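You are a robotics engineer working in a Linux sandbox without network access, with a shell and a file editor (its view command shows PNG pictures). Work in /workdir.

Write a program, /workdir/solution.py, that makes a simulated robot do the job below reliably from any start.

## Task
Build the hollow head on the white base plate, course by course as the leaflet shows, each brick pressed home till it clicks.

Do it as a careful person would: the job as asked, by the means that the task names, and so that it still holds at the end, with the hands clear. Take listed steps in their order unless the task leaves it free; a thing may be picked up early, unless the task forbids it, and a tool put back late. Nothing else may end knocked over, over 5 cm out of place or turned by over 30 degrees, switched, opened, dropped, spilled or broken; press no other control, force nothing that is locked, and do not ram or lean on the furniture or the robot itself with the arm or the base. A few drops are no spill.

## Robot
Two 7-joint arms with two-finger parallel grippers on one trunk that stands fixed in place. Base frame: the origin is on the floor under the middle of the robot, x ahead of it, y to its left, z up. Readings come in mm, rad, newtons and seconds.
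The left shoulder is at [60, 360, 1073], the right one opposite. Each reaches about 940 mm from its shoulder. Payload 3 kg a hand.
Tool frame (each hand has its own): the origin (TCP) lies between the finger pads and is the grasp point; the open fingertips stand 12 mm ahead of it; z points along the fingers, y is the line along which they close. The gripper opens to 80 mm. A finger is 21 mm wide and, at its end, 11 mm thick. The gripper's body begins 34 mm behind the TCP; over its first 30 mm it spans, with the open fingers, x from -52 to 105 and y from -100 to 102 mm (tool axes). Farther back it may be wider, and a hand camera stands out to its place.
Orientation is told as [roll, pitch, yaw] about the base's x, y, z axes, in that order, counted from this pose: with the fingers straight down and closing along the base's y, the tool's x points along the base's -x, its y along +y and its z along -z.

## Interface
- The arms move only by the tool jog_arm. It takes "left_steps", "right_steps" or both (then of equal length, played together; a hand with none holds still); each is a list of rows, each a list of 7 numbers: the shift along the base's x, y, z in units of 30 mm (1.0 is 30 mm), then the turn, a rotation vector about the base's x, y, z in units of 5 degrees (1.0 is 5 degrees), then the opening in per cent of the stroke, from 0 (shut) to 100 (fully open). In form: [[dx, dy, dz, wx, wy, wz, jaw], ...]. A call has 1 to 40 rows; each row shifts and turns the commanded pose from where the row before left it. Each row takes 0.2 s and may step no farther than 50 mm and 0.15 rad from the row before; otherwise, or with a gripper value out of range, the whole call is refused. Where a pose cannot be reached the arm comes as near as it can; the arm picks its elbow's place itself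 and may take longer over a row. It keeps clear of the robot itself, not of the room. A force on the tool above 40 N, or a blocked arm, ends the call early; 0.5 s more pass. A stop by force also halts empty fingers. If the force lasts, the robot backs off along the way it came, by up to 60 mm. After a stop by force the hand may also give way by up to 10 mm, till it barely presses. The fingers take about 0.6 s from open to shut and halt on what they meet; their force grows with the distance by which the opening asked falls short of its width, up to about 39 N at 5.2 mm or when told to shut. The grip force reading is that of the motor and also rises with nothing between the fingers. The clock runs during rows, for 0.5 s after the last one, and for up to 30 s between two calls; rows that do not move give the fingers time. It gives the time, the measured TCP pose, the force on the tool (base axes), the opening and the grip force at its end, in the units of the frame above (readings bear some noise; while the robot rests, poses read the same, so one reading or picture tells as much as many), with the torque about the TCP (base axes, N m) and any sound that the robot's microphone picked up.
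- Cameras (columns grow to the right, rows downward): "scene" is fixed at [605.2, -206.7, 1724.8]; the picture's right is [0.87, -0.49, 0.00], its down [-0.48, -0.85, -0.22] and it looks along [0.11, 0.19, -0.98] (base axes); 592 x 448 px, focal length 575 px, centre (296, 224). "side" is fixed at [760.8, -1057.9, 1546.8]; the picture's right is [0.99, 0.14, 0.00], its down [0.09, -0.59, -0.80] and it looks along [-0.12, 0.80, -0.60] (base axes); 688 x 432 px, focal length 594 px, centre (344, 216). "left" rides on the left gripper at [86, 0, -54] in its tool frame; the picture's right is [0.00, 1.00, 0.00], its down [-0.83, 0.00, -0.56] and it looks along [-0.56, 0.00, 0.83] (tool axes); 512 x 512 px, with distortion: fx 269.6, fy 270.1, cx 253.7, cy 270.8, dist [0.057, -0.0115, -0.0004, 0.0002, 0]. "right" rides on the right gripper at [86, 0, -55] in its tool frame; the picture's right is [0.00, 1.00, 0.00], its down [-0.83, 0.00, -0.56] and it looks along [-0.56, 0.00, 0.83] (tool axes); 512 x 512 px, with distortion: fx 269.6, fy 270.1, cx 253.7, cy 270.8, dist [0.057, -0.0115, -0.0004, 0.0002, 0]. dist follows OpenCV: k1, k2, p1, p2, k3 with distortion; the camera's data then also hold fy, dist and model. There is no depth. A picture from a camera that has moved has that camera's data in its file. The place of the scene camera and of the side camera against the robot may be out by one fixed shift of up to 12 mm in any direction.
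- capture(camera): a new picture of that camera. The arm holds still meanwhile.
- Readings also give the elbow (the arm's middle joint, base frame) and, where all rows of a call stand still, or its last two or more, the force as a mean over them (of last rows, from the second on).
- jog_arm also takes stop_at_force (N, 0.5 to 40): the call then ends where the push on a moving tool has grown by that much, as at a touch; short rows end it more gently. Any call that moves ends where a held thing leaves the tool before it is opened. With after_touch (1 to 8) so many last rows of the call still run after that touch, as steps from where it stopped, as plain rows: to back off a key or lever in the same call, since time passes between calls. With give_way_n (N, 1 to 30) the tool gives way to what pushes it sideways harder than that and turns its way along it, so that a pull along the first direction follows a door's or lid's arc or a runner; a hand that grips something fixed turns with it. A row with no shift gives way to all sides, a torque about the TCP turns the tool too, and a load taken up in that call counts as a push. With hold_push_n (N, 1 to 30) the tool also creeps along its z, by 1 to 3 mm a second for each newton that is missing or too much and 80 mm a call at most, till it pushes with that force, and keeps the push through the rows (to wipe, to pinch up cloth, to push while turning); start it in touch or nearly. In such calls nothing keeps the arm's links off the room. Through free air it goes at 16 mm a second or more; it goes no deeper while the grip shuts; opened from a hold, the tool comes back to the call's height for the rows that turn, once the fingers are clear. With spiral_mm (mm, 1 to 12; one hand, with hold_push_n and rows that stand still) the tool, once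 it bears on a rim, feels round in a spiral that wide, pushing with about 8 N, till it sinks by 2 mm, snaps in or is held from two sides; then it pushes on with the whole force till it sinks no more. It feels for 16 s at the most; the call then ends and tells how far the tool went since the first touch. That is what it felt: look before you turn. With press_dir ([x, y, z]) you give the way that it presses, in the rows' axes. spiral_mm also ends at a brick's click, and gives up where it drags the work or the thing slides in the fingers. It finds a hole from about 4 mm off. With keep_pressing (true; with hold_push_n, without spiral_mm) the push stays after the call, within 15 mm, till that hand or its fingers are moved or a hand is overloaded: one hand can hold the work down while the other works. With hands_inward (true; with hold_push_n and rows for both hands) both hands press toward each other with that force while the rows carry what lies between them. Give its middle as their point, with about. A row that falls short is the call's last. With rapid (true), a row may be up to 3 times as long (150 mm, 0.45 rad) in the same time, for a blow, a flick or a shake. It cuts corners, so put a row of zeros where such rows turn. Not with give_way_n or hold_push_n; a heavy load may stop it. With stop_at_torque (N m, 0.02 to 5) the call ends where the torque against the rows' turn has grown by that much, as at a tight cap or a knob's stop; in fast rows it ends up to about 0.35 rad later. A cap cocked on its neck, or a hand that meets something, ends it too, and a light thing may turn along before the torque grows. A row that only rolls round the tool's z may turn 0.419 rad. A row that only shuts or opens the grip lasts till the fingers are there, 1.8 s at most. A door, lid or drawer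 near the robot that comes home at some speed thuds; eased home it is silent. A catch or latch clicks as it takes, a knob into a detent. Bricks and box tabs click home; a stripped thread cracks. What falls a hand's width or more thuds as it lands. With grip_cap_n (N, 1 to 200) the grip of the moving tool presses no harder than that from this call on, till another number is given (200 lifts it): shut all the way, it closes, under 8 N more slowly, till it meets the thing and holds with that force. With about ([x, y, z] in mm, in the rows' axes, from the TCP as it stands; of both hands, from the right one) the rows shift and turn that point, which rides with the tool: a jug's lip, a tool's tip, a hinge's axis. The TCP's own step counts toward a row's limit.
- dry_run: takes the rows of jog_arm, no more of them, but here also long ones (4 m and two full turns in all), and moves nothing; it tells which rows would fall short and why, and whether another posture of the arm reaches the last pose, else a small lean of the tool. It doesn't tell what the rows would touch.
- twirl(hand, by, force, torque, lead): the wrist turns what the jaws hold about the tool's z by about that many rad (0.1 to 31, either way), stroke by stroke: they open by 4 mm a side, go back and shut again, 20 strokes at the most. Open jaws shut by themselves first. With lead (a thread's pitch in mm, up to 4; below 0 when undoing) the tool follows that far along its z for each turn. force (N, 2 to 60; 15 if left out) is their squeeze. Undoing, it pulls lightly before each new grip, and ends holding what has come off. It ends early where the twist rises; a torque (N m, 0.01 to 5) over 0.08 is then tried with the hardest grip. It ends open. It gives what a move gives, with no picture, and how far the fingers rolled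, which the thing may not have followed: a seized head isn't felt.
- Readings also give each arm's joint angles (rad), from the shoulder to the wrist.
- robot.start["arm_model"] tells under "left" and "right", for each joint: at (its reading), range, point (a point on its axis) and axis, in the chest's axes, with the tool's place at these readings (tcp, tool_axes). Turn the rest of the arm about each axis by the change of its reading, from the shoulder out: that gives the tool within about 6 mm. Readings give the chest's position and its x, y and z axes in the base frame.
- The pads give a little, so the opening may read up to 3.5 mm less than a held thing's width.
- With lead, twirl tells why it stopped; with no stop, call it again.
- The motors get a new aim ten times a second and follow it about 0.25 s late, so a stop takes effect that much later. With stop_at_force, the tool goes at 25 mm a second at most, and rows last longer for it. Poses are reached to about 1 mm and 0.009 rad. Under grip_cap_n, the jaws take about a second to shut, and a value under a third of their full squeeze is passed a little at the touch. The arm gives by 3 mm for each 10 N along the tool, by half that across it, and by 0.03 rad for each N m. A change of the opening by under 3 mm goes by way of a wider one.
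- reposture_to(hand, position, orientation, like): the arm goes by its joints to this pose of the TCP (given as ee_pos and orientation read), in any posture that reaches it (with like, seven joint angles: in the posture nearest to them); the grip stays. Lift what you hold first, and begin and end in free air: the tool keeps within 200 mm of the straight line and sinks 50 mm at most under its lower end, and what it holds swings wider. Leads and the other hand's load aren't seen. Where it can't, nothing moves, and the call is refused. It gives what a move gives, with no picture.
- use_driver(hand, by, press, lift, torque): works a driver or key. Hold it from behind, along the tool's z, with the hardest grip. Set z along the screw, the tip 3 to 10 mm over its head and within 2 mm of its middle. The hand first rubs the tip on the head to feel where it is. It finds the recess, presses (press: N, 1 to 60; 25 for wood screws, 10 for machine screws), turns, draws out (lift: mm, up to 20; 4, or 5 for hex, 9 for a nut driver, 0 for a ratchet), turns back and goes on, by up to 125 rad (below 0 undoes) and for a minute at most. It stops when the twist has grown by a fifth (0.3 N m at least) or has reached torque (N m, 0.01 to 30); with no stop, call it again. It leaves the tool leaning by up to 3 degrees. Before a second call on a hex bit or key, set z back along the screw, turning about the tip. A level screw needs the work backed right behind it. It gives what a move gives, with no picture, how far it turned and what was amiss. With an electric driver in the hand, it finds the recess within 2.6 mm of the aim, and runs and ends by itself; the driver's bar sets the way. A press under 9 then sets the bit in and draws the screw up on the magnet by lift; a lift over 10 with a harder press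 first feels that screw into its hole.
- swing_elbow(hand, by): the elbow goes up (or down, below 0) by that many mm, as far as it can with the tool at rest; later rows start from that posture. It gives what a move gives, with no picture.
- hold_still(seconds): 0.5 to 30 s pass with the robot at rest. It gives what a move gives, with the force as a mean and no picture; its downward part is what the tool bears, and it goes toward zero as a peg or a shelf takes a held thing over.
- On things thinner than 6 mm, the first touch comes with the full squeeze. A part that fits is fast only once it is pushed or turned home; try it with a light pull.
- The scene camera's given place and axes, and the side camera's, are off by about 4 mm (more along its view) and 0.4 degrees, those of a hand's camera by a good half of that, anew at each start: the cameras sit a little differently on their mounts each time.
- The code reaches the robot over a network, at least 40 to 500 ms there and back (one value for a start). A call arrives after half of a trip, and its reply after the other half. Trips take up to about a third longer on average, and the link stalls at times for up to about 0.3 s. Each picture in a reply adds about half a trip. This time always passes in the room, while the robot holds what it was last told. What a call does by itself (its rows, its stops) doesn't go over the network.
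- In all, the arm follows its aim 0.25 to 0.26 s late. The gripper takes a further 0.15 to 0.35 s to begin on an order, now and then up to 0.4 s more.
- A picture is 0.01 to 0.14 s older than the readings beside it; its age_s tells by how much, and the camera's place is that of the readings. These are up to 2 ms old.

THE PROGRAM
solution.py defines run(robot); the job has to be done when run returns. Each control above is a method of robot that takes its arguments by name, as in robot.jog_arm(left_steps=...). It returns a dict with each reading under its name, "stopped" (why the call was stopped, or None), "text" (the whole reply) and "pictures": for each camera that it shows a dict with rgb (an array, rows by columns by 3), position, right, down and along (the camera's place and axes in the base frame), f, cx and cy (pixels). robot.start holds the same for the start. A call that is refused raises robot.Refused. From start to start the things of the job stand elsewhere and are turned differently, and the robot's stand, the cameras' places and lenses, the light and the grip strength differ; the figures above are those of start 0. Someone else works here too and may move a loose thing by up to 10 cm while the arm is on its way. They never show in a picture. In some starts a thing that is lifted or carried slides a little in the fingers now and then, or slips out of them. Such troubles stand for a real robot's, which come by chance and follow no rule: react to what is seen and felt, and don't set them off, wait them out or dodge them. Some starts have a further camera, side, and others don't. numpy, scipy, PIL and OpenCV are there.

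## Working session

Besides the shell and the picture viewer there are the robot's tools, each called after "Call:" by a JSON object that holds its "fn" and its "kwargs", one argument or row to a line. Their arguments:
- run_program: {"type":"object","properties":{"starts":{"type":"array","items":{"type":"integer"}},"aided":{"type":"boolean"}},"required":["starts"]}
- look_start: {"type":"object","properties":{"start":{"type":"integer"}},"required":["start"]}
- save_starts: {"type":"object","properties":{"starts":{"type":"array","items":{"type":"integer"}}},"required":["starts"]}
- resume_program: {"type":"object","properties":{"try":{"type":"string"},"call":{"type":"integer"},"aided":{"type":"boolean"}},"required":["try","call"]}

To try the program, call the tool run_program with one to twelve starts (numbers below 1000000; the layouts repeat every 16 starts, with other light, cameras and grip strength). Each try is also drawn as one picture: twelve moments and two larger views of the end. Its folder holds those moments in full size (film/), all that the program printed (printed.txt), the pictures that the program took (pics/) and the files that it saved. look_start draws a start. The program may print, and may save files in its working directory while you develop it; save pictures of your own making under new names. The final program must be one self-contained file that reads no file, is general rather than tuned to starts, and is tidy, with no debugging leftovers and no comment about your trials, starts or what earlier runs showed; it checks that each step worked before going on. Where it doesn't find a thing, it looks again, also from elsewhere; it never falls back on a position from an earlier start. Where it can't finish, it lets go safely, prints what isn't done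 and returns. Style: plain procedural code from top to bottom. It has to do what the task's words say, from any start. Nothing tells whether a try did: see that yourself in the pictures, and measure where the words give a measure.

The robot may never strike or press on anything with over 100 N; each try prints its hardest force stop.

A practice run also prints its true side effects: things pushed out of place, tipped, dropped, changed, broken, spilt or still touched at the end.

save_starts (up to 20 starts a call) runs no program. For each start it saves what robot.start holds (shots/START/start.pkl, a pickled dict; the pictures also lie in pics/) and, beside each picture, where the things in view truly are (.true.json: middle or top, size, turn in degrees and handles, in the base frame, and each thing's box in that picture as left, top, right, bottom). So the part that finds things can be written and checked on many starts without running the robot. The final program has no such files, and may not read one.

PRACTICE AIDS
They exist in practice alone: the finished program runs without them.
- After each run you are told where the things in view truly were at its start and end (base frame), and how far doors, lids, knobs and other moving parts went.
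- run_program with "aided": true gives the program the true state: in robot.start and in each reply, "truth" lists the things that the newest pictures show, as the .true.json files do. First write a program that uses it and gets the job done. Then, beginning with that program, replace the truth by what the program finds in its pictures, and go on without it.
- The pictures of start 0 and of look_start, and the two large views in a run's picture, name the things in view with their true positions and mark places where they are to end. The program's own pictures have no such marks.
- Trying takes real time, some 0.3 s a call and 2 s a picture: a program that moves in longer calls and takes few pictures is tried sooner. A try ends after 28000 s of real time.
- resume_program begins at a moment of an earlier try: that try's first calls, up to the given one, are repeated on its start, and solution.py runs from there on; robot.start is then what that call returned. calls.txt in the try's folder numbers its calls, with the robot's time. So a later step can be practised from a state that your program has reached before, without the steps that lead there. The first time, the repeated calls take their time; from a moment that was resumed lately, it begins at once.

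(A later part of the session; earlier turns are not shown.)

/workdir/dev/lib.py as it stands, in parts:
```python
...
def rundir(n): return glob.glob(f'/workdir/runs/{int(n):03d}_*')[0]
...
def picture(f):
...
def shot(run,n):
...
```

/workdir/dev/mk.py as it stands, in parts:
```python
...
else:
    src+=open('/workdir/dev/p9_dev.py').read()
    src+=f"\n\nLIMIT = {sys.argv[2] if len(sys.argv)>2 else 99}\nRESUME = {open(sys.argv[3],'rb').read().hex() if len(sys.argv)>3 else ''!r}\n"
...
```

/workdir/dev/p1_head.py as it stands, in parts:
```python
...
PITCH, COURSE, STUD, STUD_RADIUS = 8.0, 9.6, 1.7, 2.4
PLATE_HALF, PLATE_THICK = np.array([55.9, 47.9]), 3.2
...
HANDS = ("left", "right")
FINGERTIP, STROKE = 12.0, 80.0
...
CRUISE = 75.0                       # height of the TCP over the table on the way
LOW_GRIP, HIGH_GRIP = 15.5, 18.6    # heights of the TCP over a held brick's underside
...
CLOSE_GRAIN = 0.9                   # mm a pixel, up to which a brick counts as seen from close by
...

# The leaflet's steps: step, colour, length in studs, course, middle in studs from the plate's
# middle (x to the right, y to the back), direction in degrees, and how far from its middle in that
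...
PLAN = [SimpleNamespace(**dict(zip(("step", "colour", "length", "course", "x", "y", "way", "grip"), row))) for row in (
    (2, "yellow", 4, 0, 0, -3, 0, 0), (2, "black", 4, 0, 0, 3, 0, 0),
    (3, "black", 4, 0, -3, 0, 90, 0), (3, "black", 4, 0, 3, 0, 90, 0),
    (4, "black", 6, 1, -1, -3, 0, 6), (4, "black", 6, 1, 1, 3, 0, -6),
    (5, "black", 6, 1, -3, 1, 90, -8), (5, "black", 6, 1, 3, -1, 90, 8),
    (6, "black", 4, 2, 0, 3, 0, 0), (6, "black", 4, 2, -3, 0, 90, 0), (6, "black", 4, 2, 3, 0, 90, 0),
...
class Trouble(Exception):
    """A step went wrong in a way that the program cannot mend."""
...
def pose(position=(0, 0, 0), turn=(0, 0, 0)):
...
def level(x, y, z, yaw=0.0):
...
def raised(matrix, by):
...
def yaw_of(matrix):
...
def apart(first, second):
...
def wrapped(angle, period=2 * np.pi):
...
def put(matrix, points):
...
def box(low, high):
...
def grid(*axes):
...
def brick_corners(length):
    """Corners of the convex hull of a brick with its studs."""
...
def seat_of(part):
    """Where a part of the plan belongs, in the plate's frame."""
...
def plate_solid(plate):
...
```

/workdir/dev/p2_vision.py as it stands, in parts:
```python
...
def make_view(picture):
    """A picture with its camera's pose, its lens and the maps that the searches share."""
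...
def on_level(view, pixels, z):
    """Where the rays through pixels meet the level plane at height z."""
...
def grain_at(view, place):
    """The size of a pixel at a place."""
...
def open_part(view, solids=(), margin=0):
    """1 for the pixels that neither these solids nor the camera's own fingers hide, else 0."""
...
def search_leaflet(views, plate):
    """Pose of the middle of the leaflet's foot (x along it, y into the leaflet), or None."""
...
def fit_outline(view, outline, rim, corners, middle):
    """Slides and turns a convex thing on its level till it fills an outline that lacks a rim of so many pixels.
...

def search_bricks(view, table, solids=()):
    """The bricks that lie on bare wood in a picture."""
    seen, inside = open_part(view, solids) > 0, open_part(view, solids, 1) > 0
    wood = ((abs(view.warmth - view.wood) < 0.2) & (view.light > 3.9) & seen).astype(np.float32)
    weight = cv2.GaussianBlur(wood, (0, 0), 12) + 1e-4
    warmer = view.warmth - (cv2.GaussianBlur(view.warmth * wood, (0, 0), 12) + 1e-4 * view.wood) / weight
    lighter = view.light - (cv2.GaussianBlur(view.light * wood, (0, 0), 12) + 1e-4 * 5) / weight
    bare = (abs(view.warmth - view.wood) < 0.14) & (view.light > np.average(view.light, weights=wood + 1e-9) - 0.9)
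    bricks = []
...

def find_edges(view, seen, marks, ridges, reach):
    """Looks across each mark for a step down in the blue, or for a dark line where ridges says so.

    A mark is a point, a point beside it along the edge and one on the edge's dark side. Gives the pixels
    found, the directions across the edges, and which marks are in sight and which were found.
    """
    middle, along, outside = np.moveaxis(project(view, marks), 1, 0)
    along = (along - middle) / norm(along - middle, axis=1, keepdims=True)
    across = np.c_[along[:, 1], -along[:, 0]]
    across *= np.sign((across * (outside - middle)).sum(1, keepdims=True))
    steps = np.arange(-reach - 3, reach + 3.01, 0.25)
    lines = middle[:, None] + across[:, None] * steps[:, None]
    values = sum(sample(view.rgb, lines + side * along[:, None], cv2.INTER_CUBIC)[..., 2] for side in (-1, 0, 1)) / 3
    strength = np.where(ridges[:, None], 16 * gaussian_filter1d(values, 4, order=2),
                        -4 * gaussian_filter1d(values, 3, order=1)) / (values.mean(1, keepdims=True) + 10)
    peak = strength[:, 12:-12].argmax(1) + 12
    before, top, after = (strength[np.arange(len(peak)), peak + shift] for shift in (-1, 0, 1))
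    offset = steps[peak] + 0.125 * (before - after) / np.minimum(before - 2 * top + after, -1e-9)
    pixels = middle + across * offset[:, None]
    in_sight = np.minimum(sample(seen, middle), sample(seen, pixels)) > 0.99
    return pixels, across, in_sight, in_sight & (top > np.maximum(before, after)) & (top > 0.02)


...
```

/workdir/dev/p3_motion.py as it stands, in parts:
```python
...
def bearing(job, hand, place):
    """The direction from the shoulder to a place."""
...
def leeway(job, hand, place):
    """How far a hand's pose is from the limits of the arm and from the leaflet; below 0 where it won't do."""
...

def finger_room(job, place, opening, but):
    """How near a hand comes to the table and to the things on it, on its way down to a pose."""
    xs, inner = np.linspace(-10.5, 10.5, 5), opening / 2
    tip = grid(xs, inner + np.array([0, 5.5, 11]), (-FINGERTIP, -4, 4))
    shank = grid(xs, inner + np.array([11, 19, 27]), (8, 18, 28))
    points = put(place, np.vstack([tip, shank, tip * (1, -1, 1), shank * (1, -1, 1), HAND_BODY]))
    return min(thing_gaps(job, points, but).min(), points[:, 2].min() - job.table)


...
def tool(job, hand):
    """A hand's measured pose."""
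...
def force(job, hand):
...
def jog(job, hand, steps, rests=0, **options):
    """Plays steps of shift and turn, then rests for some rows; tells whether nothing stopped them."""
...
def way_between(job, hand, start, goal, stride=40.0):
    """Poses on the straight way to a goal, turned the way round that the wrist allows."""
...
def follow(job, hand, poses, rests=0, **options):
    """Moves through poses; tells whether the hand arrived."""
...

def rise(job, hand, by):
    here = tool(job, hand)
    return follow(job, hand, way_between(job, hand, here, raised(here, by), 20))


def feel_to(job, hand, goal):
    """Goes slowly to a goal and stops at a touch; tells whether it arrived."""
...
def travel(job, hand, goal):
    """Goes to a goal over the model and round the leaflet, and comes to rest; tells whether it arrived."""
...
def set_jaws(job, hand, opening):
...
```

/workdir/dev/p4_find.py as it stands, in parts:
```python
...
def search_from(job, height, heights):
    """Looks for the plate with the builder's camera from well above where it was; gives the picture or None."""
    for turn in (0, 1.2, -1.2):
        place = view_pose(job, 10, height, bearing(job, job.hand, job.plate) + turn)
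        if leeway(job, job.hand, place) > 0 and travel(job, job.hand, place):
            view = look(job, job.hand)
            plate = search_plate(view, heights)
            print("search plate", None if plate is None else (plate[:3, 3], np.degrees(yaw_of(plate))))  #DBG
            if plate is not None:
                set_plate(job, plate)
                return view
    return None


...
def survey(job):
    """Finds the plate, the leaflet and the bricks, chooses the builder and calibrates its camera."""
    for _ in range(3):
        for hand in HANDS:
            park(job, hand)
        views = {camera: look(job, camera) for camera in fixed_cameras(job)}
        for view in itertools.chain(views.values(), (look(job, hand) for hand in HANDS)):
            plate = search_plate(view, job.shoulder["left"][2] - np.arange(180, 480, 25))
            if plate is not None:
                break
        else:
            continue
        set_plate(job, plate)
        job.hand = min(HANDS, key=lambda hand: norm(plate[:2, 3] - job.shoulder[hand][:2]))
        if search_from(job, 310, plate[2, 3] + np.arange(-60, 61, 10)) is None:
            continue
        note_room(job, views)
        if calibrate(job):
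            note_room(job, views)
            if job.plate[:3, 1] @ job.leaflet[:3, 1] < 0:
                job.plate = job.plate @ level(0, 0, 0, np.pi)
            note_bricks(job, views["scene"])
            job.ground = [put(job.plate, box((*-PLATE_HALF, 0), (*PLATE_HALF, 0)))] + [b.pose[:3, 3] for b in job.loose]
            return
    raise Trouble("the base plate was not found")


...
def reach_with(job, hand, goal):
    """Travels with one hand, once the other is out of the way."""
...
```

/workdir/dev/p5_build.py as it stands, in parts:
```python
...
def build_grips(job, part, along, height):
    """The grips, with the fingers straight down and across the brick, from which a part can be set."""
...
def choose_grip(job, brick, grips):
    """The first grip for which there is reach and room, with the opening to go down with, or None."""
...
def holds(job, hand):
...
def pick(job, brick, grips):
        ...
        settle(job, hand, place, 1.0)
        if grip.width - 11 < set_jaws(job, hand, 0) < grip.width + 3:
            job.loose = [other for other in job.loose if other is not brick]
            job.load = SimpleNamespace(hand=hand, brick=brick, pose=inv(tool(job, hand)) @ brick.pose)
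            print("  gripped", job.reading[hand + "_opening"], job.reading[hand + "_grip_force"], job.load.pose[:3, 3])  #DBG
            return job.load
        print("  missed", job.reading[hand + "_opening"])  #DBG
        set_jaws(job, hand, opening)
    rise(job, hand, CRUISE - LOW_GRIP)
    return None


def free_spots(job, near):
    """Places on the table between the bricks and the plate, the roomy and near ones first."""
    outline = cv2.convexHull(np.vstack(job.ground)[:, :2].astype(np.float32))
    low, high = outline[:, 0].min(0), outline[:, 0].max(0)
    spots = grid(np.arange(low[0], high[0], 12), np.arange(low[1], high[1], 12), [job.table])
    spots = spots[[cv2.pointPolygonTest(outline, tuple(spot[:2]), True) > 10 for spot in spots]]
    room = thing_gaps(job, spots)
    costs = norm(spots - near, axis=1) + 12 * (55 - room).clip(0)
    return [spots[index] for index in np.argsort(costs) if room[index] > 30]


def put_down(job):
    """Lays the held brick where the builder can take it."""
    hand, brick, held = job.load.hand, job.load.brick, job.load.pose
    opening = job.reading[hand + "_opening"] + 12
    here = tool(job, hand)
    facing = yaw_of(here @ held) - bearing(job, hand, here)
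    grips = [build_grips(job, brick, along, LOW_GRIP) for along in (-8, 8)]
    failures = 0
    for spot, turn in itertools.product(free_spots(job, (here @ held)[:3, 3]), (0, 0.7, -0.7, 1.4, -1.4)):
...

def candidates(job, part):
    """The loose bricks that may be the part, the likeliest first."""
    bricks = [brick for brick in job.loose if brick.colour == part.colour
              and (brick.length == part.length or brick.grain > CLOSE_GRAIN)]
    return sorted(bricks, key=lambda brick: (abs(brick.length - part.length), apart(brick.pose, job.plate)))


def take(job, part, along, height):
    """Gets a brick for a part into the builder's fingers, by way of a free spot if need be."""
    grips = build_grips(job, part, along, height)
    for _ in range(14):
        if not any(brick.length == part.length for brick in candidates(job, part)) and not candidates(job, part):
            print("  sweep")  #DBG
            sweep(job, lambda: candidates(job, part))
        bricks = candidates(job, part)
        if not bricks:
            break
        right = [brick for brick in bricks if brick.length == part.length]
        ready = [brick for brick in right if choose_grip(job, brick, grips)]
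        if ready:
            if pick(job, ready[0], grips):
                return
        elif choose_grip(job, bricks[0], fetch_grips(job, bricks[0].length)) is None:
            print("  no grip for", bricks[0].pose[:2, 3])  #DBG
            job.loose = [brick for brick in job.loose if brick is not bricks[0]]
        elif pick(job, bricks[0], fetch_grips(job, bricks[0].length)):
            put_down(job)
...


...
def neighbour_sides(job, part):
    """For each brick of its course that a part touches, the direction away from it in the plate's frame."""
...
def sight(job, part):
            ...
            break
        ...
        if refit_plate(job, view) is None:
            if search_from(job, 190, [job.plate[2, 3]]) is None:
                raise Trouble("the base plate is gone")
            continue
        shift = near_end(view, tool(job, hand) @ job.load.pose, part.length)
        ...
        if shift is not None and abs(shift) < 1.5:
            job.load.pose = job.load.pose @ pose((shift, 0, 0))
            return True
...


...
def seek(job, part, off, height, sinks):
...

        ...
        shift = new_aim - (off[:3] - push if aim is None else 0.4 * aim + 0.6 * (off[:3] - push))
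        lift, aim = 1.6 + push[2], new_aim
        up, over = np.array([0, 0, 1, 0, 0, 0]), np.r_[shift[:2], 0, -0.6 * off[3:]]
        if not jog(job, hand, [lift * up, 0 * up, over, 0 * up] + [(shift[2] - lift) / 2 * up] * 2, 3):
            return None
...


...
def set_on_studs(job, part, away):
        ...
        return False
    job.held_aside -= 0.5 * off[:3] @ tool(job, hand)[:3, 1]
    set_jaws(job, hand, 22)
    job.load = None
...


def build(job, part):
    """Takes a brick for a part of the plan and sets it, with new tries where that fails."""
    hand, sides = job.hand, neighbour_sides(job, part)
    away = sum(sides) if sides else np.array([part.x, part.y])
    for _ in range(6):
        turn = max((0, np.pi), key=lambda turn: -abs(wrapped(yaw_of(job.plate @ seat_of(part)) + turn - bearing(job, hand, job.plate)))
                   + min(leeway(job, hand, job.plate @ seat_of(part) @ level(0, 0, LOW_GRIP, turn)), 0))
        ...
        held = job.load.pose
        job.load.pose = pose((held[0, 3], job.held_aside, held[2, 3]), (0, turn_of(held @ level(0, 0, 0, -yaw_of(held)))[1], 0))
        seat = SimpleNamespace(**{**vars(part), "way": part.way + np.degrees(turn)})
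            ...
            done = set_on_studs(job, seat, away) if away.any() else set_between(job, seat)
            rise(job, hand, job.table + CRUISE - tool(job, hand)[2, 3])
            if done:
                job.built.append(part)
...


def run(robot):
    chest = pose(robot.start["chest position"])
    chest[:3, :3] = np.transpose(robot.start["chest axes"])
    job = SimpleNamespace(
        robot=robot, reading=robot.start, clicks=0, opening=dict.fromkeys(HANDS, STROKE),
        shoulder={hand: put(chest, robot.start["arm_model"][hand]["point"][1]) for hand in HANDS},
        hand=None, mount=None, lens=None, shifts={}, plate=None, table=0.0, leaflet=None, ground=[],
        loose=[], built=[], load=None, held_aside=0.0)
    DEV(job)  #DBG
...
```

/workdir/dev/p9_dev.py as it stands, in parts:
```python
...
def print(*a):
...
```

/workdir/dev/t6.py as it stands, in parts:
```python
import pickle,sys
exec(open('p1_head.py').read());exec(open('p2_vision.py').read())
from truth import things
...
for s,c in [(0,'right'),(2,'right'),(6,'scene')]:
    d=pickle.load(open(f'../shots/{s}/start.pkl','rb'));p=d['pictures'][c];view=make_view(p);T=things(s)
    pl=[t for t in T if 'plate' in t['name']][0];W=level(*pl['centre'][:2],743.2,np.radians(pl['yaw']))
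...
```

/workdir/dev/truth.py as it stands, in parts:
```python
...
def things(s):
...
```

View /workdir/view/a.png

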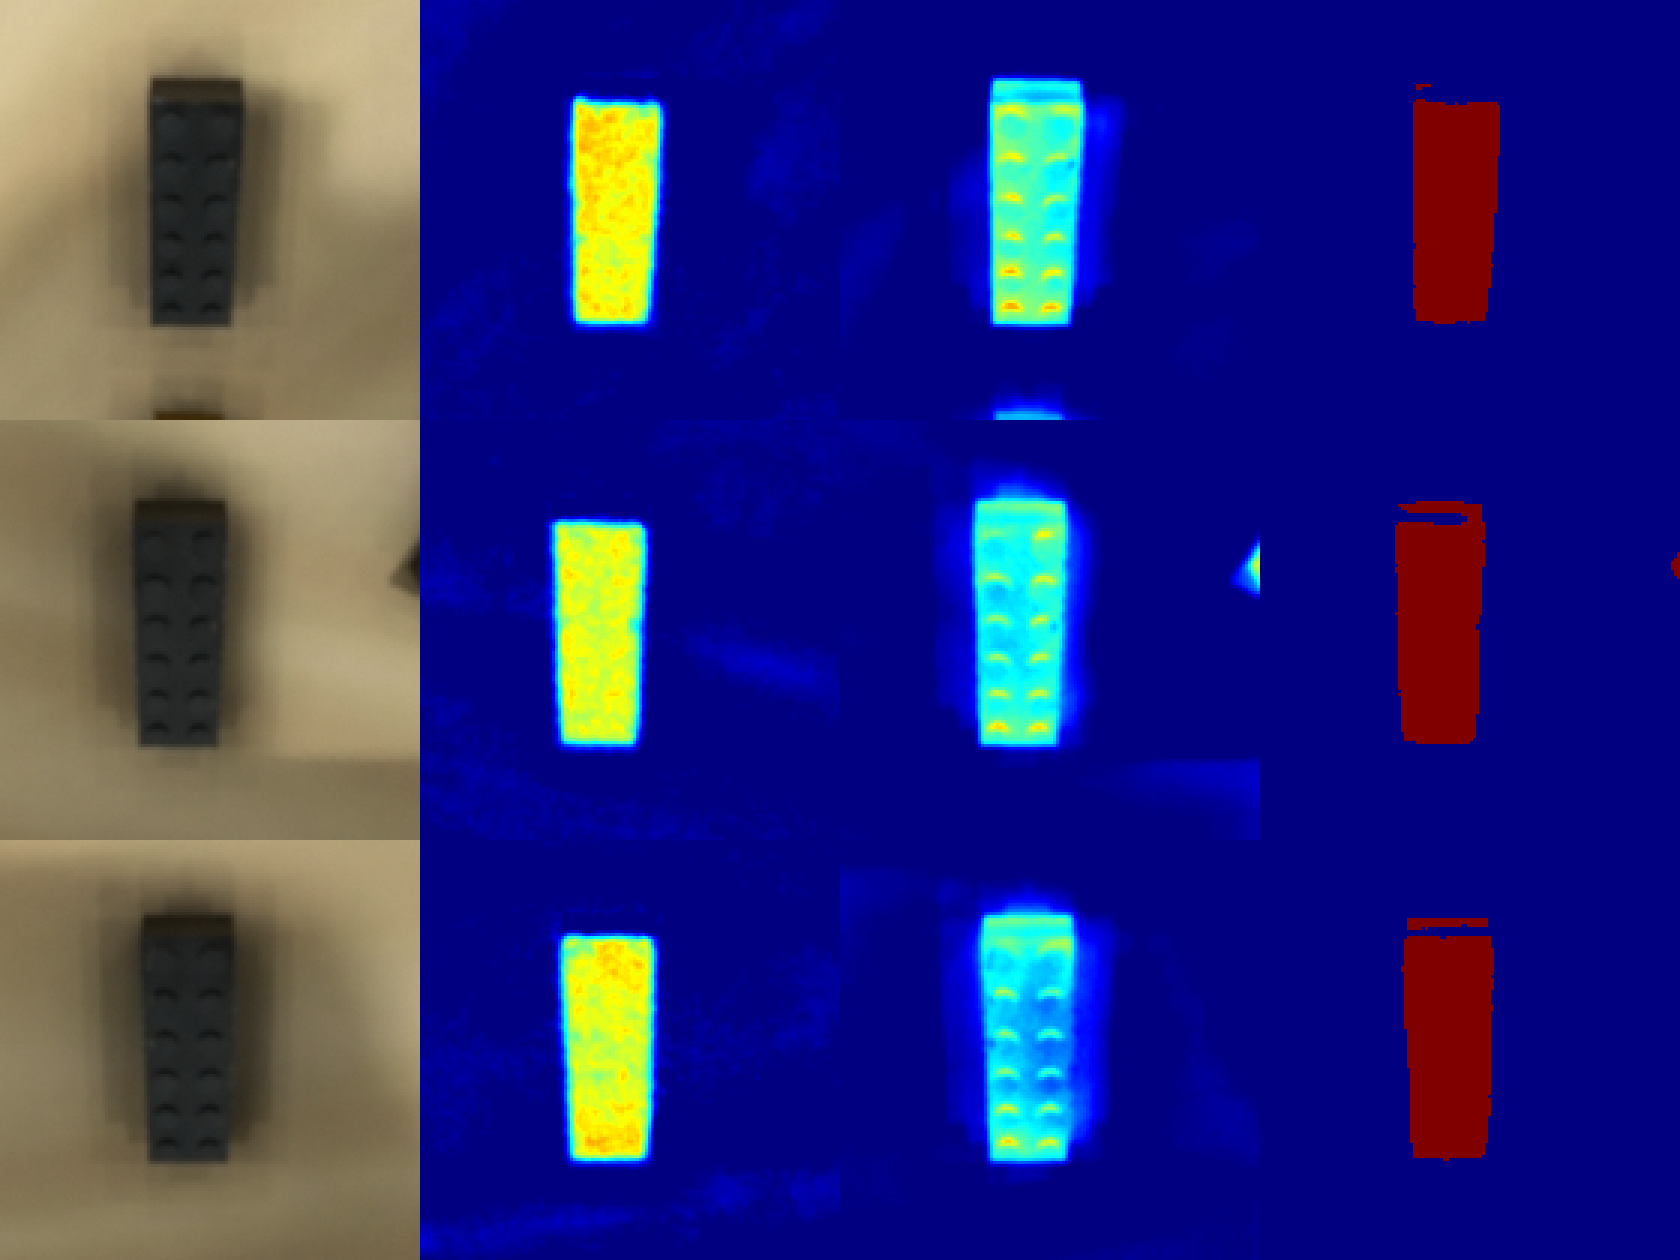

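View /workdir/start0/pics/000_scene.png

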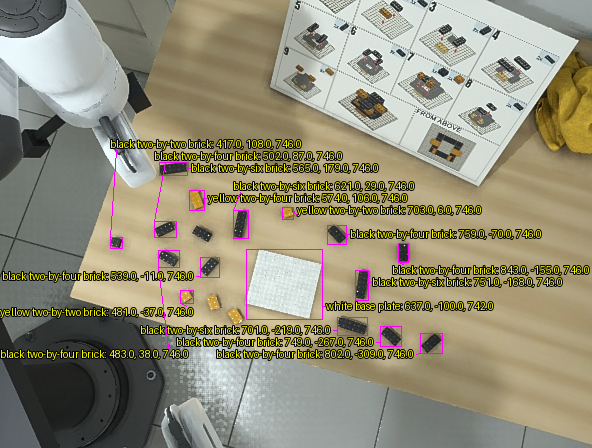

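```bash
cd /workdir/dev; python3 - <<'E'
s=open('p2_vision.py').read()
a=s.index('def search_bricks');b=s.index('def find_edges')
new='''def outline_of(mask):
    return cv2.convexHull(cv2.findNonZero(mask.astype(np.uint8)))[:, 0].astype(np.float32)


def search_bricks(view, table, solids=()):
    """The bricks that lie on bare wood in a picture.

    The sides of a black brick may mirror the wood, so its top face is also tried alone.
    """
    seen, inside = open_part(view, solids) > 0, open_part(view, solids, 1) > 0
    wood = ((abs(view.warmth - view.wood) < 0.2) & (view.light > 3.9) & seen).astype(np.float32)
    weight = cv2.GaussianBlur(wood, (0, 0), 12) + 1e-4
    warmer = view.warmth - (cv2.GaussianBlur(view.warmth * wood, (0, 0), 12) + 1e-4 * view.wood) / weight
    lighter = view.light - (cv2.GaussianBlur(view.light * wood, (0, 0), 12) + 1e-4 * 5) / weight
    bare = (abs(view.warmth - view.wood) < 0.14) & (view.light > np.average(view.light, weights=wood + 1e-9) - 0.9)
    cold = cv2.morphologyEx((warmer < -0.25).astype(np.uint8), cv2.MORPH_OPEN, np.ones((3, 3)))
    bricks = []
    for colour, rim, mask in (("black", 1.5, (warmer < -0.25) | ((lighter < -0.85) & (warmer < 0.25))),
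                              ("yellow", 0.4, (warmer > 0.27) & (lighter > -1.1))):
        mask = binary_fill_holes(cv2.morphologyEx((mask & seen).astype(np.uint8), cv2.MORPH_CLOSE, np.ones((3, 3))))
        mask = cv2.morphologyEx(mask.astype(np.uint8), cv2.MORPH_OPEN, np.ones((3, 3)))
        count, labels, stats, _ = cv2.connectedComponentsWithStats(mask)
        for label in range(1, count):
            if not 25 < stats[label, cv2.CC_STAT_AREA] < 30000:
                continue
            blob = (labels == label).astype(np.uint8)
            outline = outline_of(blob)
            middle, sides, _ = cv2.minAreaRect(on_level(view, outline, table + COURSE / 2)[:, :2].astype(np.float32))
            ring = cv2.dilate(blob, np.ones((11, 11))) > cv2.dilate(blob, np.ones((5, 5)))
            if (min(sides) < 9 or max(sides) > 90 or not inside[blob > 0].all()
                    or bare[ring].mean() < 0.6 or blob.sum() < 0.75 * cv2.contourArea(outline)):
                continue
            grain = grain_at(view, pose((*middle, table)))
            shapes = [(outline, rim, 0)]
            if colour == "black" and grain < CLOSE_GRAIN and (blob & cold).sum() > blob.sum() / 2:
                shapes.append((outline_of(blob & cold), TOPRIM, COURSE))
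            fits = []
            for length, (outline, lack, low) in itertools.product({p.length for p in PLAN if p.colour == colour}, shapes):
                corners = brick_corners(length).clip((-np.inf, -np.inf, low))
                place, misfit = fit_outline(view, outline, lack, corners, np.r_[middle, table])
                fits.append(SimpleNamespace(colour=colour, length=length, pose=place, misfit=misfit, grain=grain, low=low))
            brick = min(fits, key=lambda fit: fit.misfit)
            if brick.misfit < max(1.2, 1.4 / grain) and grain < 2.6:
                bricks.append(brick)
    return bricks


TOPRIM = 1.2
'''
open('p2_vision.py','w').write(s[:a]+new+s[b:])
E
cat > u7.py <<'E'
exec(open('/workdir/dev/lib.py').read())
from truth import things
# u7.py RUN... : detection vs truth of the start for pictures taken before picks
TOPRIM=float([a for a in sys.argv if a.startswith('r=')][0][2:]) if any(a.startswith('r=') for a in sys.argv) else TOPRIM
for rn in [a for a in sys.argv[1:] if a.isdigit()]:
    run=rundir(rn);T=things(int(run.split('start')[1])%16)
    L=open(run+'/dbg.txt').read().split('\n')
    for i,l in enumerate(L[:-1]):
        if 'picture' in l and ('seen' in L[i+1] or 'not there' in L[i+1]):
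            n=int(l.split()[1]);view,H,r=shot(run,n);out=[]
            for b in search_bricks(view,740):
                m=min(T,key=lambda t:norm(t['centre'][:2]-b.pose[:2,3]));e=(b.pose[:2,3]-m['centre'][:2])@H[:2,:2]
                if b.grain<.9: out.append(f"{b.colour[0]}{b.length}{'t' if b.low else ' '} m{b.misfit:.2f} g{b.grain:.2f} {e if norm(e)<20 else ''}"+(' WRONG' if norm(e)<20 and m['size'][0]!=8*b.length else ''))
            print(rn,n,' | '.join(out))
E
python3 u7.py 17 18; python3 u7.py 18 r=0.6; cat ../shots/6/pics/000_scene.true.json | head -30
```

```text
17 2 b4  m0.89 g0.74 [-0.92  0.18] | b6  m0.67 g0.73 [-0.73 -0.05] | y4  m0.50 g0.58 [-0.02 -0.23] | y3  m0.66 g0.74 
17 23 b6t m1.63 g0.52 [0.17 0.63] | b4  m0.90 g0.57 [0.01 0.09] | b4  m0.83 g0.79 [-0.57 -0.74] | y2  m0.45 g0.66 [-0.12 -0.48]
17 57 b4  m0.87 g0.57 
17 90 b4  m0.62 g0.57 
17 124 b4  m0.65 g0.58 
17 160 b4  m0.57 g0.58 
17 196 b4  m0.77 g0.57 
18 2 b6t m1.49 g0.52 [0.25 0.17] | b4  m0.81 g0.57 [ 0.04 -0.29] | b4  m0.71 g0.79 [-0.38 -1.01] | y2  m0.44 g0.66 [-0.26 -0.76]
18 23 b4  m1.10 g0.48 [-0.52 -0.16] | b2t m0.92 g0.56 [0.09 0.44] | b4  m0.55 g0.57 [ 0.11 -0.4 ] | b4  m0.67 g0.74 [-1.02 -0.31] | y2  m0.76 g0.63 [-0.96 -0.23]
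18 58 b4  m0.83 g0.58 [-1.15  0.09] | y2  m0.62 g0.50 [-0.31  0.35]
18 105 b6  m0.79 g0.56 [-0.08 -0.7 ] | b6t m1.16 g0.57 [-0.73 -0.17] | y3  m0.77 g0.49 
18 192 b6t m1.26 g0.57  | y2  m0.46 g0.72 [ 0.18 -0.43]
18 194 b6  m0.87 g0.57 [-0.3  -0.13] | y3  m0.69 g0.51  | y3  m0.35 g0.62 
18 2 b6t m2.01 g0.52 [0.25 0.17] | b4  m0.81 g0.57 [ 0.04 -0.29] | b4  m0.71 g0.79 [-0.38 -1.01] | y2  m0.44 g0.66 [-0.26 -0.76]
18 23 b4  m1.10 g0.48 [-0.52 -0.16] | b2  m1.15 g0.56 [-0.    0.13] | b4  m0.55 g0.57 [ 0.11 -0.4 ] | b4  m0.67 g0.74 [-1.02 -0.31] | y2  m0.76 g0.63 [-0.96 -0.23]
18 58 b4  m0.83 g0.58 [-1.15  0.09] | y2  m0.62 g0.50 [-0.31  0.35]
18 105 b6  m0.79 g0.56 [-0.08 -0.7 ] | b6  m1.29 g0.57 [-0.31  0.16] | y3  m0.77 g0.49 
18 192 b6t m1.80 g0.57  | y2  m0.46 g0.72 [ 0.18 -0.43]
18 194 b6  m0.87 g0.57 [-0.3  -0.13] | y3  m0.69 g0.51  | y3  m0.35 g0.62 
{"time_s": 0.0, "things": [{"name": "white base plate", "centre": [552.0, -12.0, 742.0], "size": [112.0, 96.0, 5.0], "yaw": 1.0, "tilt": 0, "foot_top_z": [740.0, 745.0], "box": [315, 162, 389, 235]}, {"name": "black two-by-four brick", "centre": [647.0, -246.0, 746.0], "size": [32.0, 16.0, 11.0], "yaw": 56.0, "tilt": 0, "foot_top_z": [740.0, 751.0], "box": [273, 304, 290, 313]}, {"name": "yellow two-by-four brick", "centre": [385.0, 182.0, 746.0], "size": [32.0, 16.0, 11.0], "yaw": 166.0, "tilt": 0, "foot_top_z": [740.0, 751.0], "box": [373, 71, 387, 89]}, {"name": "black two-by-four brick", "centre": [745.0, -191.0, 746.0], "size": [32.0, 16.0, 11.0], "yaw": -1.0, "tilt": 0, "foot_top_z": [740.0, 751.0], "box": [328, 326, 345, 345]}, {"name": "black two-by-four brick", "centre": [837.0, -224.0, 746.0], "size": [32.0, 16.0, 11.0], "yaw": -129.0, "tilt": 0, "foot_top_z": [740.0, 751.0], "box": [343, 383, 361, 394]}, {"name":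 "black two-by-six brick", "centre": [511.0, 155.0, 746.0], "size": [48.0, 16.0, 11.0], "yaw": -119.0, "tilt": 0, "foot_top_z": [740.0, 751.0], "box": [395, 129, 420, 140]}, {"name": "black two-by-six brick", "centre": [619.0, -182.0, 746.0], "size": [48.0, 16.0, 11.0], "yaw": -47.0, "tilt": 0, "foot_top_z": [740.0, 751.0], "box": [294, 263, 308, 290]}, {"name": "black two-by-six brick", "centre": [445.0, 158.0, 746.0], "size": [48.0, 16.0, 11.0], "yaw": 33.0, "tilt": 0, "foot_top_z": [740.0, 751.0], "box": [376, 100, 401, 117]}, {"name": "black two-by-six brick", "centre": [517.0, -171.0, 746.0], "size": [48.0, 16.0, 11.0], "yaw": -44.0, "tilt": 0, "foot_top_z": [740.0, 751.0], "box": [269, 216, 281, 243]}, {"name": "black two-by-four brick", "centre": [665.0, -121.0, 746.0], "size": [32.0, 16.0, 11.0], "yaw": 16.0, "tilt": 0, "foot_top_z": [740.0, 751.0], "box": [332, 269, 351, 286]}, {"name": "black two-by-four brick", "centre": [403.0, 3.0, 746.0], "size": [32.0, 16.0, 11.0], "yaw": 112.0, "tilt": 0, "foot_top_z": [740.0, 751.0], "box": [306, 125, 322, 143]}, {"name": "black two-by-four brick", "centre": [424.0, -62.0, 746.0], "size": [32.0, 16.0, 11.0], "yaw": -20.0, "tilt": 0, "foot_top_z": [740.0, 751.0], "box": [287, 151, 299, 169]}, {"name": "yellow two-by-two brick", "centre": [372.0, -29.0, 746.0], "size": [16.0, 16.0, 11.0], "yaw": -41.0, "tilt": 0, "foot_top_z": [740.0, 751.0], "box": [288, 126, 296, 136]}, {"name": "black two-by-two brick", "centre": [316.0, 36.0, 746.0], "size": [16.0, 16.0, 11.0], "yaw": 154.0, "tilt": 0, "foot_top_z": [740.0, 751.0], "box": [298, 88, 307, 98]}, {"name": "yellow two-by-two brick", "centre": [664.0, -50.0, 746.0], "size": [16.0, 16.0, 11.0], "yaw": -11.0, "tilt": 0, "foot_top_z": [740.0, 751.0], "box": [366, 250, 377, 261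]}, {"name": "black two-by-four brick", "centre": [380.0, 68.0, 746.0], "size": [32.0, 16.0, 11.0], "yaw": -49.0, "tilt": 0, "foot_top_z": [740.0, 751.0], "box": [328, 99, 339, 117]}]}
```

```bash
cd /workdir/dev; python3 u7.py 17 18 r=2.0 | grep t; python3 - <<'E'
exec(open('/workdir/dev/lib.py').read())
from truth import things
# seat leeway for every layout and both hands
for s in range(16):
    d=pickle.load(open(f'../shots/{s}/start.pkl','rb'));T=things(s)
    pl=[t for t in T if 'plate' in t['name']][0];W=level(*pl['centre'][:2],743.2,np.radians(pl['yaw']))
    V=[make_view(p) for c,p in d['pictures'].items() if c in('scene','side')]
    chest=pose(d['chest position']);chest[:3,:3]=np.transpose(d['chest axes'])
    job=SimpleNamespace(shoulder={h:put(chest,d['arm_model'][h]['point'][1]) for h in HANDS},leaflet=search_leaflet(V,W),plate=W)
    if W[:3,1]@job.leaflet[:3,1]<0: W=W@level(0,0,0,np.pi)
    out=[]
    for h in HANDS:
        out.append(min(max(min(leeway(job,h,W@seat_of(p)@level(0,0,z,t)) for z in(LOW_GRIP,70-p.course*9.6)) for t in(0,np.pi)) for p in PLAN))
    print(s,W[:2,3],np.degrees(yaw_of(W)).round(),'leaflet in plate',put(inv(W),job.leaflet[:3,3]),np.degrees(wrapped(yaw_of(job.leaflet)-yaw_of(W))).round(),np.round(out),[int(norm(W[:2,3]-job.shoulder[h][:2])) for h in HANDS],job.shoulder['left'])
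E
```

```text
17 23 b6t m1.03 g0.52 [0.17 0.63] | b4t m0.58 g0.57 [-0.48 -0.09] | b4  m0.83 g0.79 [-0.57 -0.74] | y2  m0.45 g0.66 [-0.12 -0.48]
18 2 b6t m0.94 g0.52 [0.25 0.17] | b4t m0.53 g0.57 [-0.5  -0.18] | b4  m0.71 g0.79 [-0.38 -1.01] | y2  m0.44 g0.66 [-0.26 -0.76]
18 23 b4t m0.95 g0.48 [-0.53 -0.14] | b2t m0.69 g0.56 [0.09 0.44] | b4t m0.48 g0.57 [-0.1  -0.21] | b4  m0.67 g0.74 [-1.02 -0.31] | y2  m0.76 g0.63 [-0.96 -0.23]
18 58 b4t m0.55 g0.58 [-1.39  0.12] | y2  m0.62 g0.50 [-0.31  0.35]
18 105 b6  m0.79 g0.56 [-0.08 -0.7 ] | b6t m0.67 g0.57 [-0.73 -0.17] | y3  m0.77 g0.49 
18 192 b6t m0.72 g0.57  | y2  m0.46 g0.72 [ 0.18 -0.43]
18 194 b6t m0.52 g0.57 [-0.63 -0.12] | y3  m0.69 g0.51  | y3  m0.35 g0.62 
0 [ 637. -100.] -43.0 leaflet in plate [ 92.49 307.8   -3.2 ] -14.0 [ 32. 136.] [737, 632] [  60.   360.  1072.9]
1 [624. -20.] -94.0 leaflet in plate [ 95.81 300.64  -3.2 ] 5.0 [ 89. 114.] [680, 658] [  60.  360. 1073.]
2 [676. 111.] -44.0 leaflet in plate [ 95.41 286.97  -3.2 ] 10.0 [106.  -5.] [664, 775] [  60.   360.  1072.8]
3 [541. -14.] -56.0 leaflet in plate [-82.75 245.18  -3.2 ] 9.0 [125. 122.] [609, 592] [  60.   359.9 1072.9]
4 [512. 103.] 30.0 leaflet in plate [318.23 -31.51  -3.2 ] -74.0 [126. 122.] [520, 646] [  60.   360.1 1072.9]
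5 [524. -45.] -48.0 leaflet in plate [-62.11 256.98  -3.2 ] -5.0 [120. 121.] [615, 560] [  60.1  360.1 1073.1]
6 [552. -12.] 1.0 leaflet in plate [184.69  76.54  -3.2 ] -48.0 [78. 68.] [616, 602] [  59.8  359.9 1073. ]
7 [552.   0.] -41.0 leaflet in plate [-35.49 234.88  -3.2 ] -9.0 [ 98. 100.] [609, 609] [  60.2  360.  1073. ]
8 [654. -65.] -54.0 leaflet in plate [ 52.88 156.17  -3.2 ] 24.0 [9. 9.] [730, 663] [  60.2  359.8 1073. ]
9 [659. 127.] -47.0 leaflet in plate [ -4.1  222.21  -3.2 ] -15.0 [85. -2.] [642, 772] [  59.9  360.1 1072.9]
10 [591. -85.] -66.0 leaflet in plate [-43.5  243.57  -3.2 ] 30.0 [ 79. 100.] [692, 598] [  60.   359.8 1072.9]
11 [602.  28.] -15.0 leaflet in plate [-27.8  240.73  -3.2 ] -35.0 [59. 67.] [635, 666] [  60.   359.9 1073.1]
12 [599.  47.] -22.0 leaflet in plate [140.32 200.85  -3.2 ] -35.0 [113.  94.] [623, 675] [  60.1  360.2 1072.9]
13 [ 336. -324.] -45.0 leaflet in plate [248.98  48.54  -3.2 ] -49.0 [ 32. -35.] [737, 278] [  59.76  359.92 1073.  ]
14 [561. -38.] -38.0 leaflet in plate [ 23.41 212.17  -3.2 ] -3.0 [90. 90.] [639, 595] [  59.9  360.  1073. ]
15 [570.  83.] 36.0 leaflet in plate [316.03   9.12  -3.2 ] -87.0 [135.  93.] [580, 675] [  60.   360.  1072.8]
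```

```bash
cd /workdir/dev; python3 - <<'E'
import re
def sub(f,a,b,n=1):
    s=open(f).read();assert s.count(a)>=1,(f,a);open(f,'w').write(s.replace(a,b) if n==0 else s.replace(a,b,n))
sub('p2_vision.py','TOPRIM, COURSE','2.0, COURSE');sub('p2_vision.py','TOPRIM = 1.2\n','');sub('p2_vision.py',', low=low','')
sub('u7.py',"{'t' if b.low else ' '}",'')
s=open('u7.py').read();open('u7.py','w').write(re.sub(r'TOPRIM=.*\n','',s))
s=open('p1_head.py').read()
a=s.index('SEEK =');b=s.index('# The leaflet\'s steps')
s=s[:a]+'''SEEK = [(0, 0)] * 8 + [(0.5, 0), (-0.5, 0), (0, 0.4), (0, -0.4), (0, 0), (0, 0)] * 2 + [(0.9, 0), (-0.9, 0)] * 2

'''+s[b:]
open('p1_head.py','w').write(s)

sub('p3_motion.py','''def finger_room(''','''def seat_leeway(job, hand, plate):
    """The least leeway of a hand over the seats that are still empty, with the plate at this pose."""
    return min(max(min(leeway(job, hand, plate @ seat_of(part) @ level(0, 0, height, turn))
                       for height in (LOW_GRIP, CRUISE - part.course * COURSE)) for turn in (0, np.pi))
               for part in PLAN[len(job.built):])


def finger_room(''')
sub('p4_find.py','''job.hand = min(HANDS, key=lambda hand: norm(plate[:2, 3] - job.shoulder[hand][:2]))''',
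'''job.hand = max(HANDS, key=lambda hand: min(seat_leeway(job, hand, plate), 60)
                       - norm(plate[:2, 3] - job.shoulder[hand][:2]) / 100)''')

s=open('p5_build.py').read()
a=s.index('def put_down');b=s.index('def candidates')
s=s[:a]+'''def resting_places(job):
    """Poses on the table at which the held brick can be let go and be taken by the builder; last, where it came from."""
    hand, brick, held = job.load.hand, job.load.brick, job.load.pose
    here, opening = tool(job, hand), job.reading[hand + "_opening"] + 12
    facing = yaw_of(here @ held) - bearing(job, hand, here)
    grips = [build_grips(job, brick, along, LOW_GRIP) for along in (-8, 8)]
    for spot, turn in itertools.product(free_spots(job, (here @ held)[:3, 3]), (0, 0.7, -0.7, 1.4, -1.4)):
        laid = SimpleNamespace(pose=level(*spot, bearing(job, hand, pose(spot)) + facing + turn))
        place = laid.pose @ inv(held)
        if (min(leeway(job, hand, raised(place, by)) for by in (0, CRUISE - LOW_GRIP)) > 5
                and leeway(job, job.hand, level(*spot + (0, 0, LOW_GRIP), bearing(job, job.hand, laid.pose))) > 20
                and finger_room(job, place, opening, None) > 2 and all(choose_grip(job, laid, some) for some in grips)):
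            yield laid.pose
    yield brick.pose


def put_down(job):
    """Lays the held brick where the builder can take it, and goes elsewhere if something is in the way."""
    hand, brick, blocked = job.load.hand, job.load.brick, []
    opening = job.reading[hand + "_opening"] + 12
    for rest in resting_places(job):
        if any(apart(rest, other) < 45 for other in blocked) and rest is not brick.pose:
            continue
        place = rest @ inv(job.load.pose)
        print("  put down at", rest[:3, 3])  #DBG
        if travel(job, hand, raised(place, CRUISE - LOW_GRIP)) and holds(job, hand):
            feel_to(job, hand, raised(place, 0.3))
        if tool(job, hand)[2, 3] - place[2, 3] < 7 or not holds(job, hand):
            break
        blocked.append(rest)
    if holds(job, hand):
        brick.pose = rest
        job.loose.append(brick)
    set_jaws(job, hand, opening)
    job.load = None
    lift(job, hand)


'''+s[b:]
s=s.replace("if not any(brick.length == part.length for brick in candidates(job, part)) and not candidates(job, part):","if not candidates(job, part):")
s=s.replace('''    rise(job, hand, CRUISE - LOW_GRIP)
    return None''','''    lift(job, hand)
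    return None''')
s=s.replace("            rise(job, hand, job.table + CRUISE - tool(job, hand)[2, 3])\n","            lift(job, hand)\n")
s=s.replace('''job.load.pose = job.load.pose @ pose((shift, 0, 0))''','''job.load.pose = job.load.pose @ pose((shift + job.bias[0], 0, 0))''')
s=s.replace('''    job.held_aside -= 0.5 * off[:3] @ tool(job, hand)[:3, 1]
''','''    job.bias -= 0.4 * off[:3] @ tool(job, hand)[:3, :2]
    print("  clicked; bias", job.bias)  #DBG
''')
s=s.replace("job.held_aside, held[2, 3]","job.bias[1], held[2, 3]").replace("held_aside=0.0","bias=np.zeros(2)")
s=s.replace('''def build(job, part):
    """Takes a brick for a part of the plan and sets it, with new tries where that fails."""
    hand, sides = job.hand, neighbour_sides(job, part)
    away = sum(sides) if sides else np.array([part.x, part.y])
    for _ in range(6):
''','''def find_plate_again(job):
    """Finds the plate from well above, once it has been moved."""
    for height in (190, 310):
        if search_from(job, height, [job.plate[2, 3]]) is not None:
            return
    raise Trouble("the base plate is gone")


def make_room(job):
    """Where the builder cannot get at all seats, drags the plate the shortest way to a place where it can."""
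    if seat_leeway(job, job.hand, job.plate) > 0:
        return
    steps = np.arange(-120, 121, 12)
    grab = job.plate @ seat_of(job.built[-1]) @ pose((0, 0, COURSE)) if job.built else job.plate
    for shift in sorted(grid(steps, steps, [0]), key=norm)[1:]:
        if not on_table(job, job.plate[:3, 3] + shift) or seat_leeway(job, job.hand, pose(shift) @ job.plate) < 12:
            continue
        for hand, turn in itertools.product(sorted(HANDS, key=lambda hand: hand != job.hand), (0, 0.6, -0.6, 1.2, -1.2)):
            start = level(*grab[:3, 3] + (0, 0, STUD + FINGERTIP), bearing(job, hand, grab) + turn)
            if min(leeway(job, hand, pose(by) @ start) for by in ((0, 0, 0), (0, 0, 50), shift)) < 0:
                continue
            print("  make room", shift, hand, turn)  #DBG
            job.opening[hand] = 0
            if reach_with(job, hand, raised(start, 30)) and feel_to(job, hand, raised(start, 2)):
                follow(job, hand, way_between(job, hand, tool(job, hand), raised(start, -3), 2), 2)
                print("  pressing", force(job, hand))  #DBG
                jog(job, hand, [np.r_[shift, 0, 0, 0] / 20] * 20)
            lift(job, hand)
            job.opening[hand] = 30
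            job.plate = pose(shift) @ job.plate
            return find_plate_again(job)


def build(job, part):
    """Takes a brick for a part of the plan and sets it, with new tries where that fails."""
    hand, sides = job.hand, neighbour_sides(job, part)
    away = sum(sides) if sides else np.array([part.x, part.y])
    for _ in range(6):
        make_room(job)
''')
s=s.replace('''            if search_from(job, 190, [job.plate[2, 3]]) is None:
                raise Trouble("the base plate is gone")
''','''            find_plate_again(job)
''')
s=s.replace('''def free_spots(job, near):
    """Places on the table between the bricks and the plate, the roomy and near ones first."""
    outline = cv2.convexHull(np.vstack(job.ground)[:, :2].astype(np.float32))
    low, high = outline[:, 0].min(0), outline[:, 0].max(0)
    spots = grid(np.arange(low[0], high[0], 12), np.arange(low[1], high[1], 12), [job.table])
    spots = spots[[cv2.pointPolygonTest(outline, tuple(spot[:2]), True) > 10 for spot in spots]]
''','''def on_table(job, point):
    """Whether a point lies between the places where the bricks and the plate lay."""
    return cv2.pointPolygonTest(job.ground, tuple(point[:2]), True) > 10


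def free_spots(job, near):
    """Places on the table between the bricks and the plate, the roomy and near ones first."""
    low, high = job.ground.min(0), job.ground.max(0)
    spots = grid(np.arange(low[0], high[0], 12), np.arange(low[1], high[1], 12), [job.table])
    spots = spots[[on_table(job, spot) for spot in spots]]
''')
open('p5_build.py','w').write(s)
sub('p4_find.py','''            job.ground = [put(job.plate, box((*-PLATE_HALF, 0), (*PLATE_HALF, 0)))] + [b.pose[:3, 3] for b in job.loose]
''','''            places = np.vstack([plate_solid(job.plate)] + [brick.pose[:3, 3] for brick in job.loose])
            job.ground = cv2.convexHull(places[:, :2].astype(np.float32))[:, 0]
''')
sub('p4_find.py','if leeway(job, job.hand, place) > 0 and travel(job, job.hand, place):','if leeway(job, job.hand, place) > 0 and reach_with(job, job.hand, place):')
sub('p3_motion.py','''def rise(job, hand, by):
    here = tool(job, hand)
    return follow(job, hand, way_between(job, hand, here, raised(here, by), 20))
''','''def lift(job, hand):
    """Goes straight up till the hand is clear of the model."""
    here = tool(job, hand)
    follow(job, hand, way_between(job, hand, here, raised(here, max(job.table + CRUISE - here[2, 3], 0)), 20))
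''')
sub('p5_build.py','''        lift, aim = 1.6 + push[2], new_aim
        up, over = np.array([0, 0, 1, 0, 0, 0]), np.r_[shift[:2], 0, -0.6 * off[3:]]
        if not jog(job, hand, [lift * up, 0 * up, over, 0 * up] + [(shift[2] - lift) / 2 * up] * 2, 3):''','''        hop, aim = 1.6 + push[2], new_aim
        up, over = np.array([0, 0, 1, 0, 0, 0]), np.r_[shift[:2], 0, -0.6 * off[3:]]
        if not jog(job, hand, [hop * up, 0 * up, over, 0 * up] + [(shift[2] - hop) / 2 * up] * 2, 3):''')
sub('p9_dev.py','> 130','> 260')
E
grep -n "rise(" p*.py; python3 mk.py dev
```

```text
1245 lines
```

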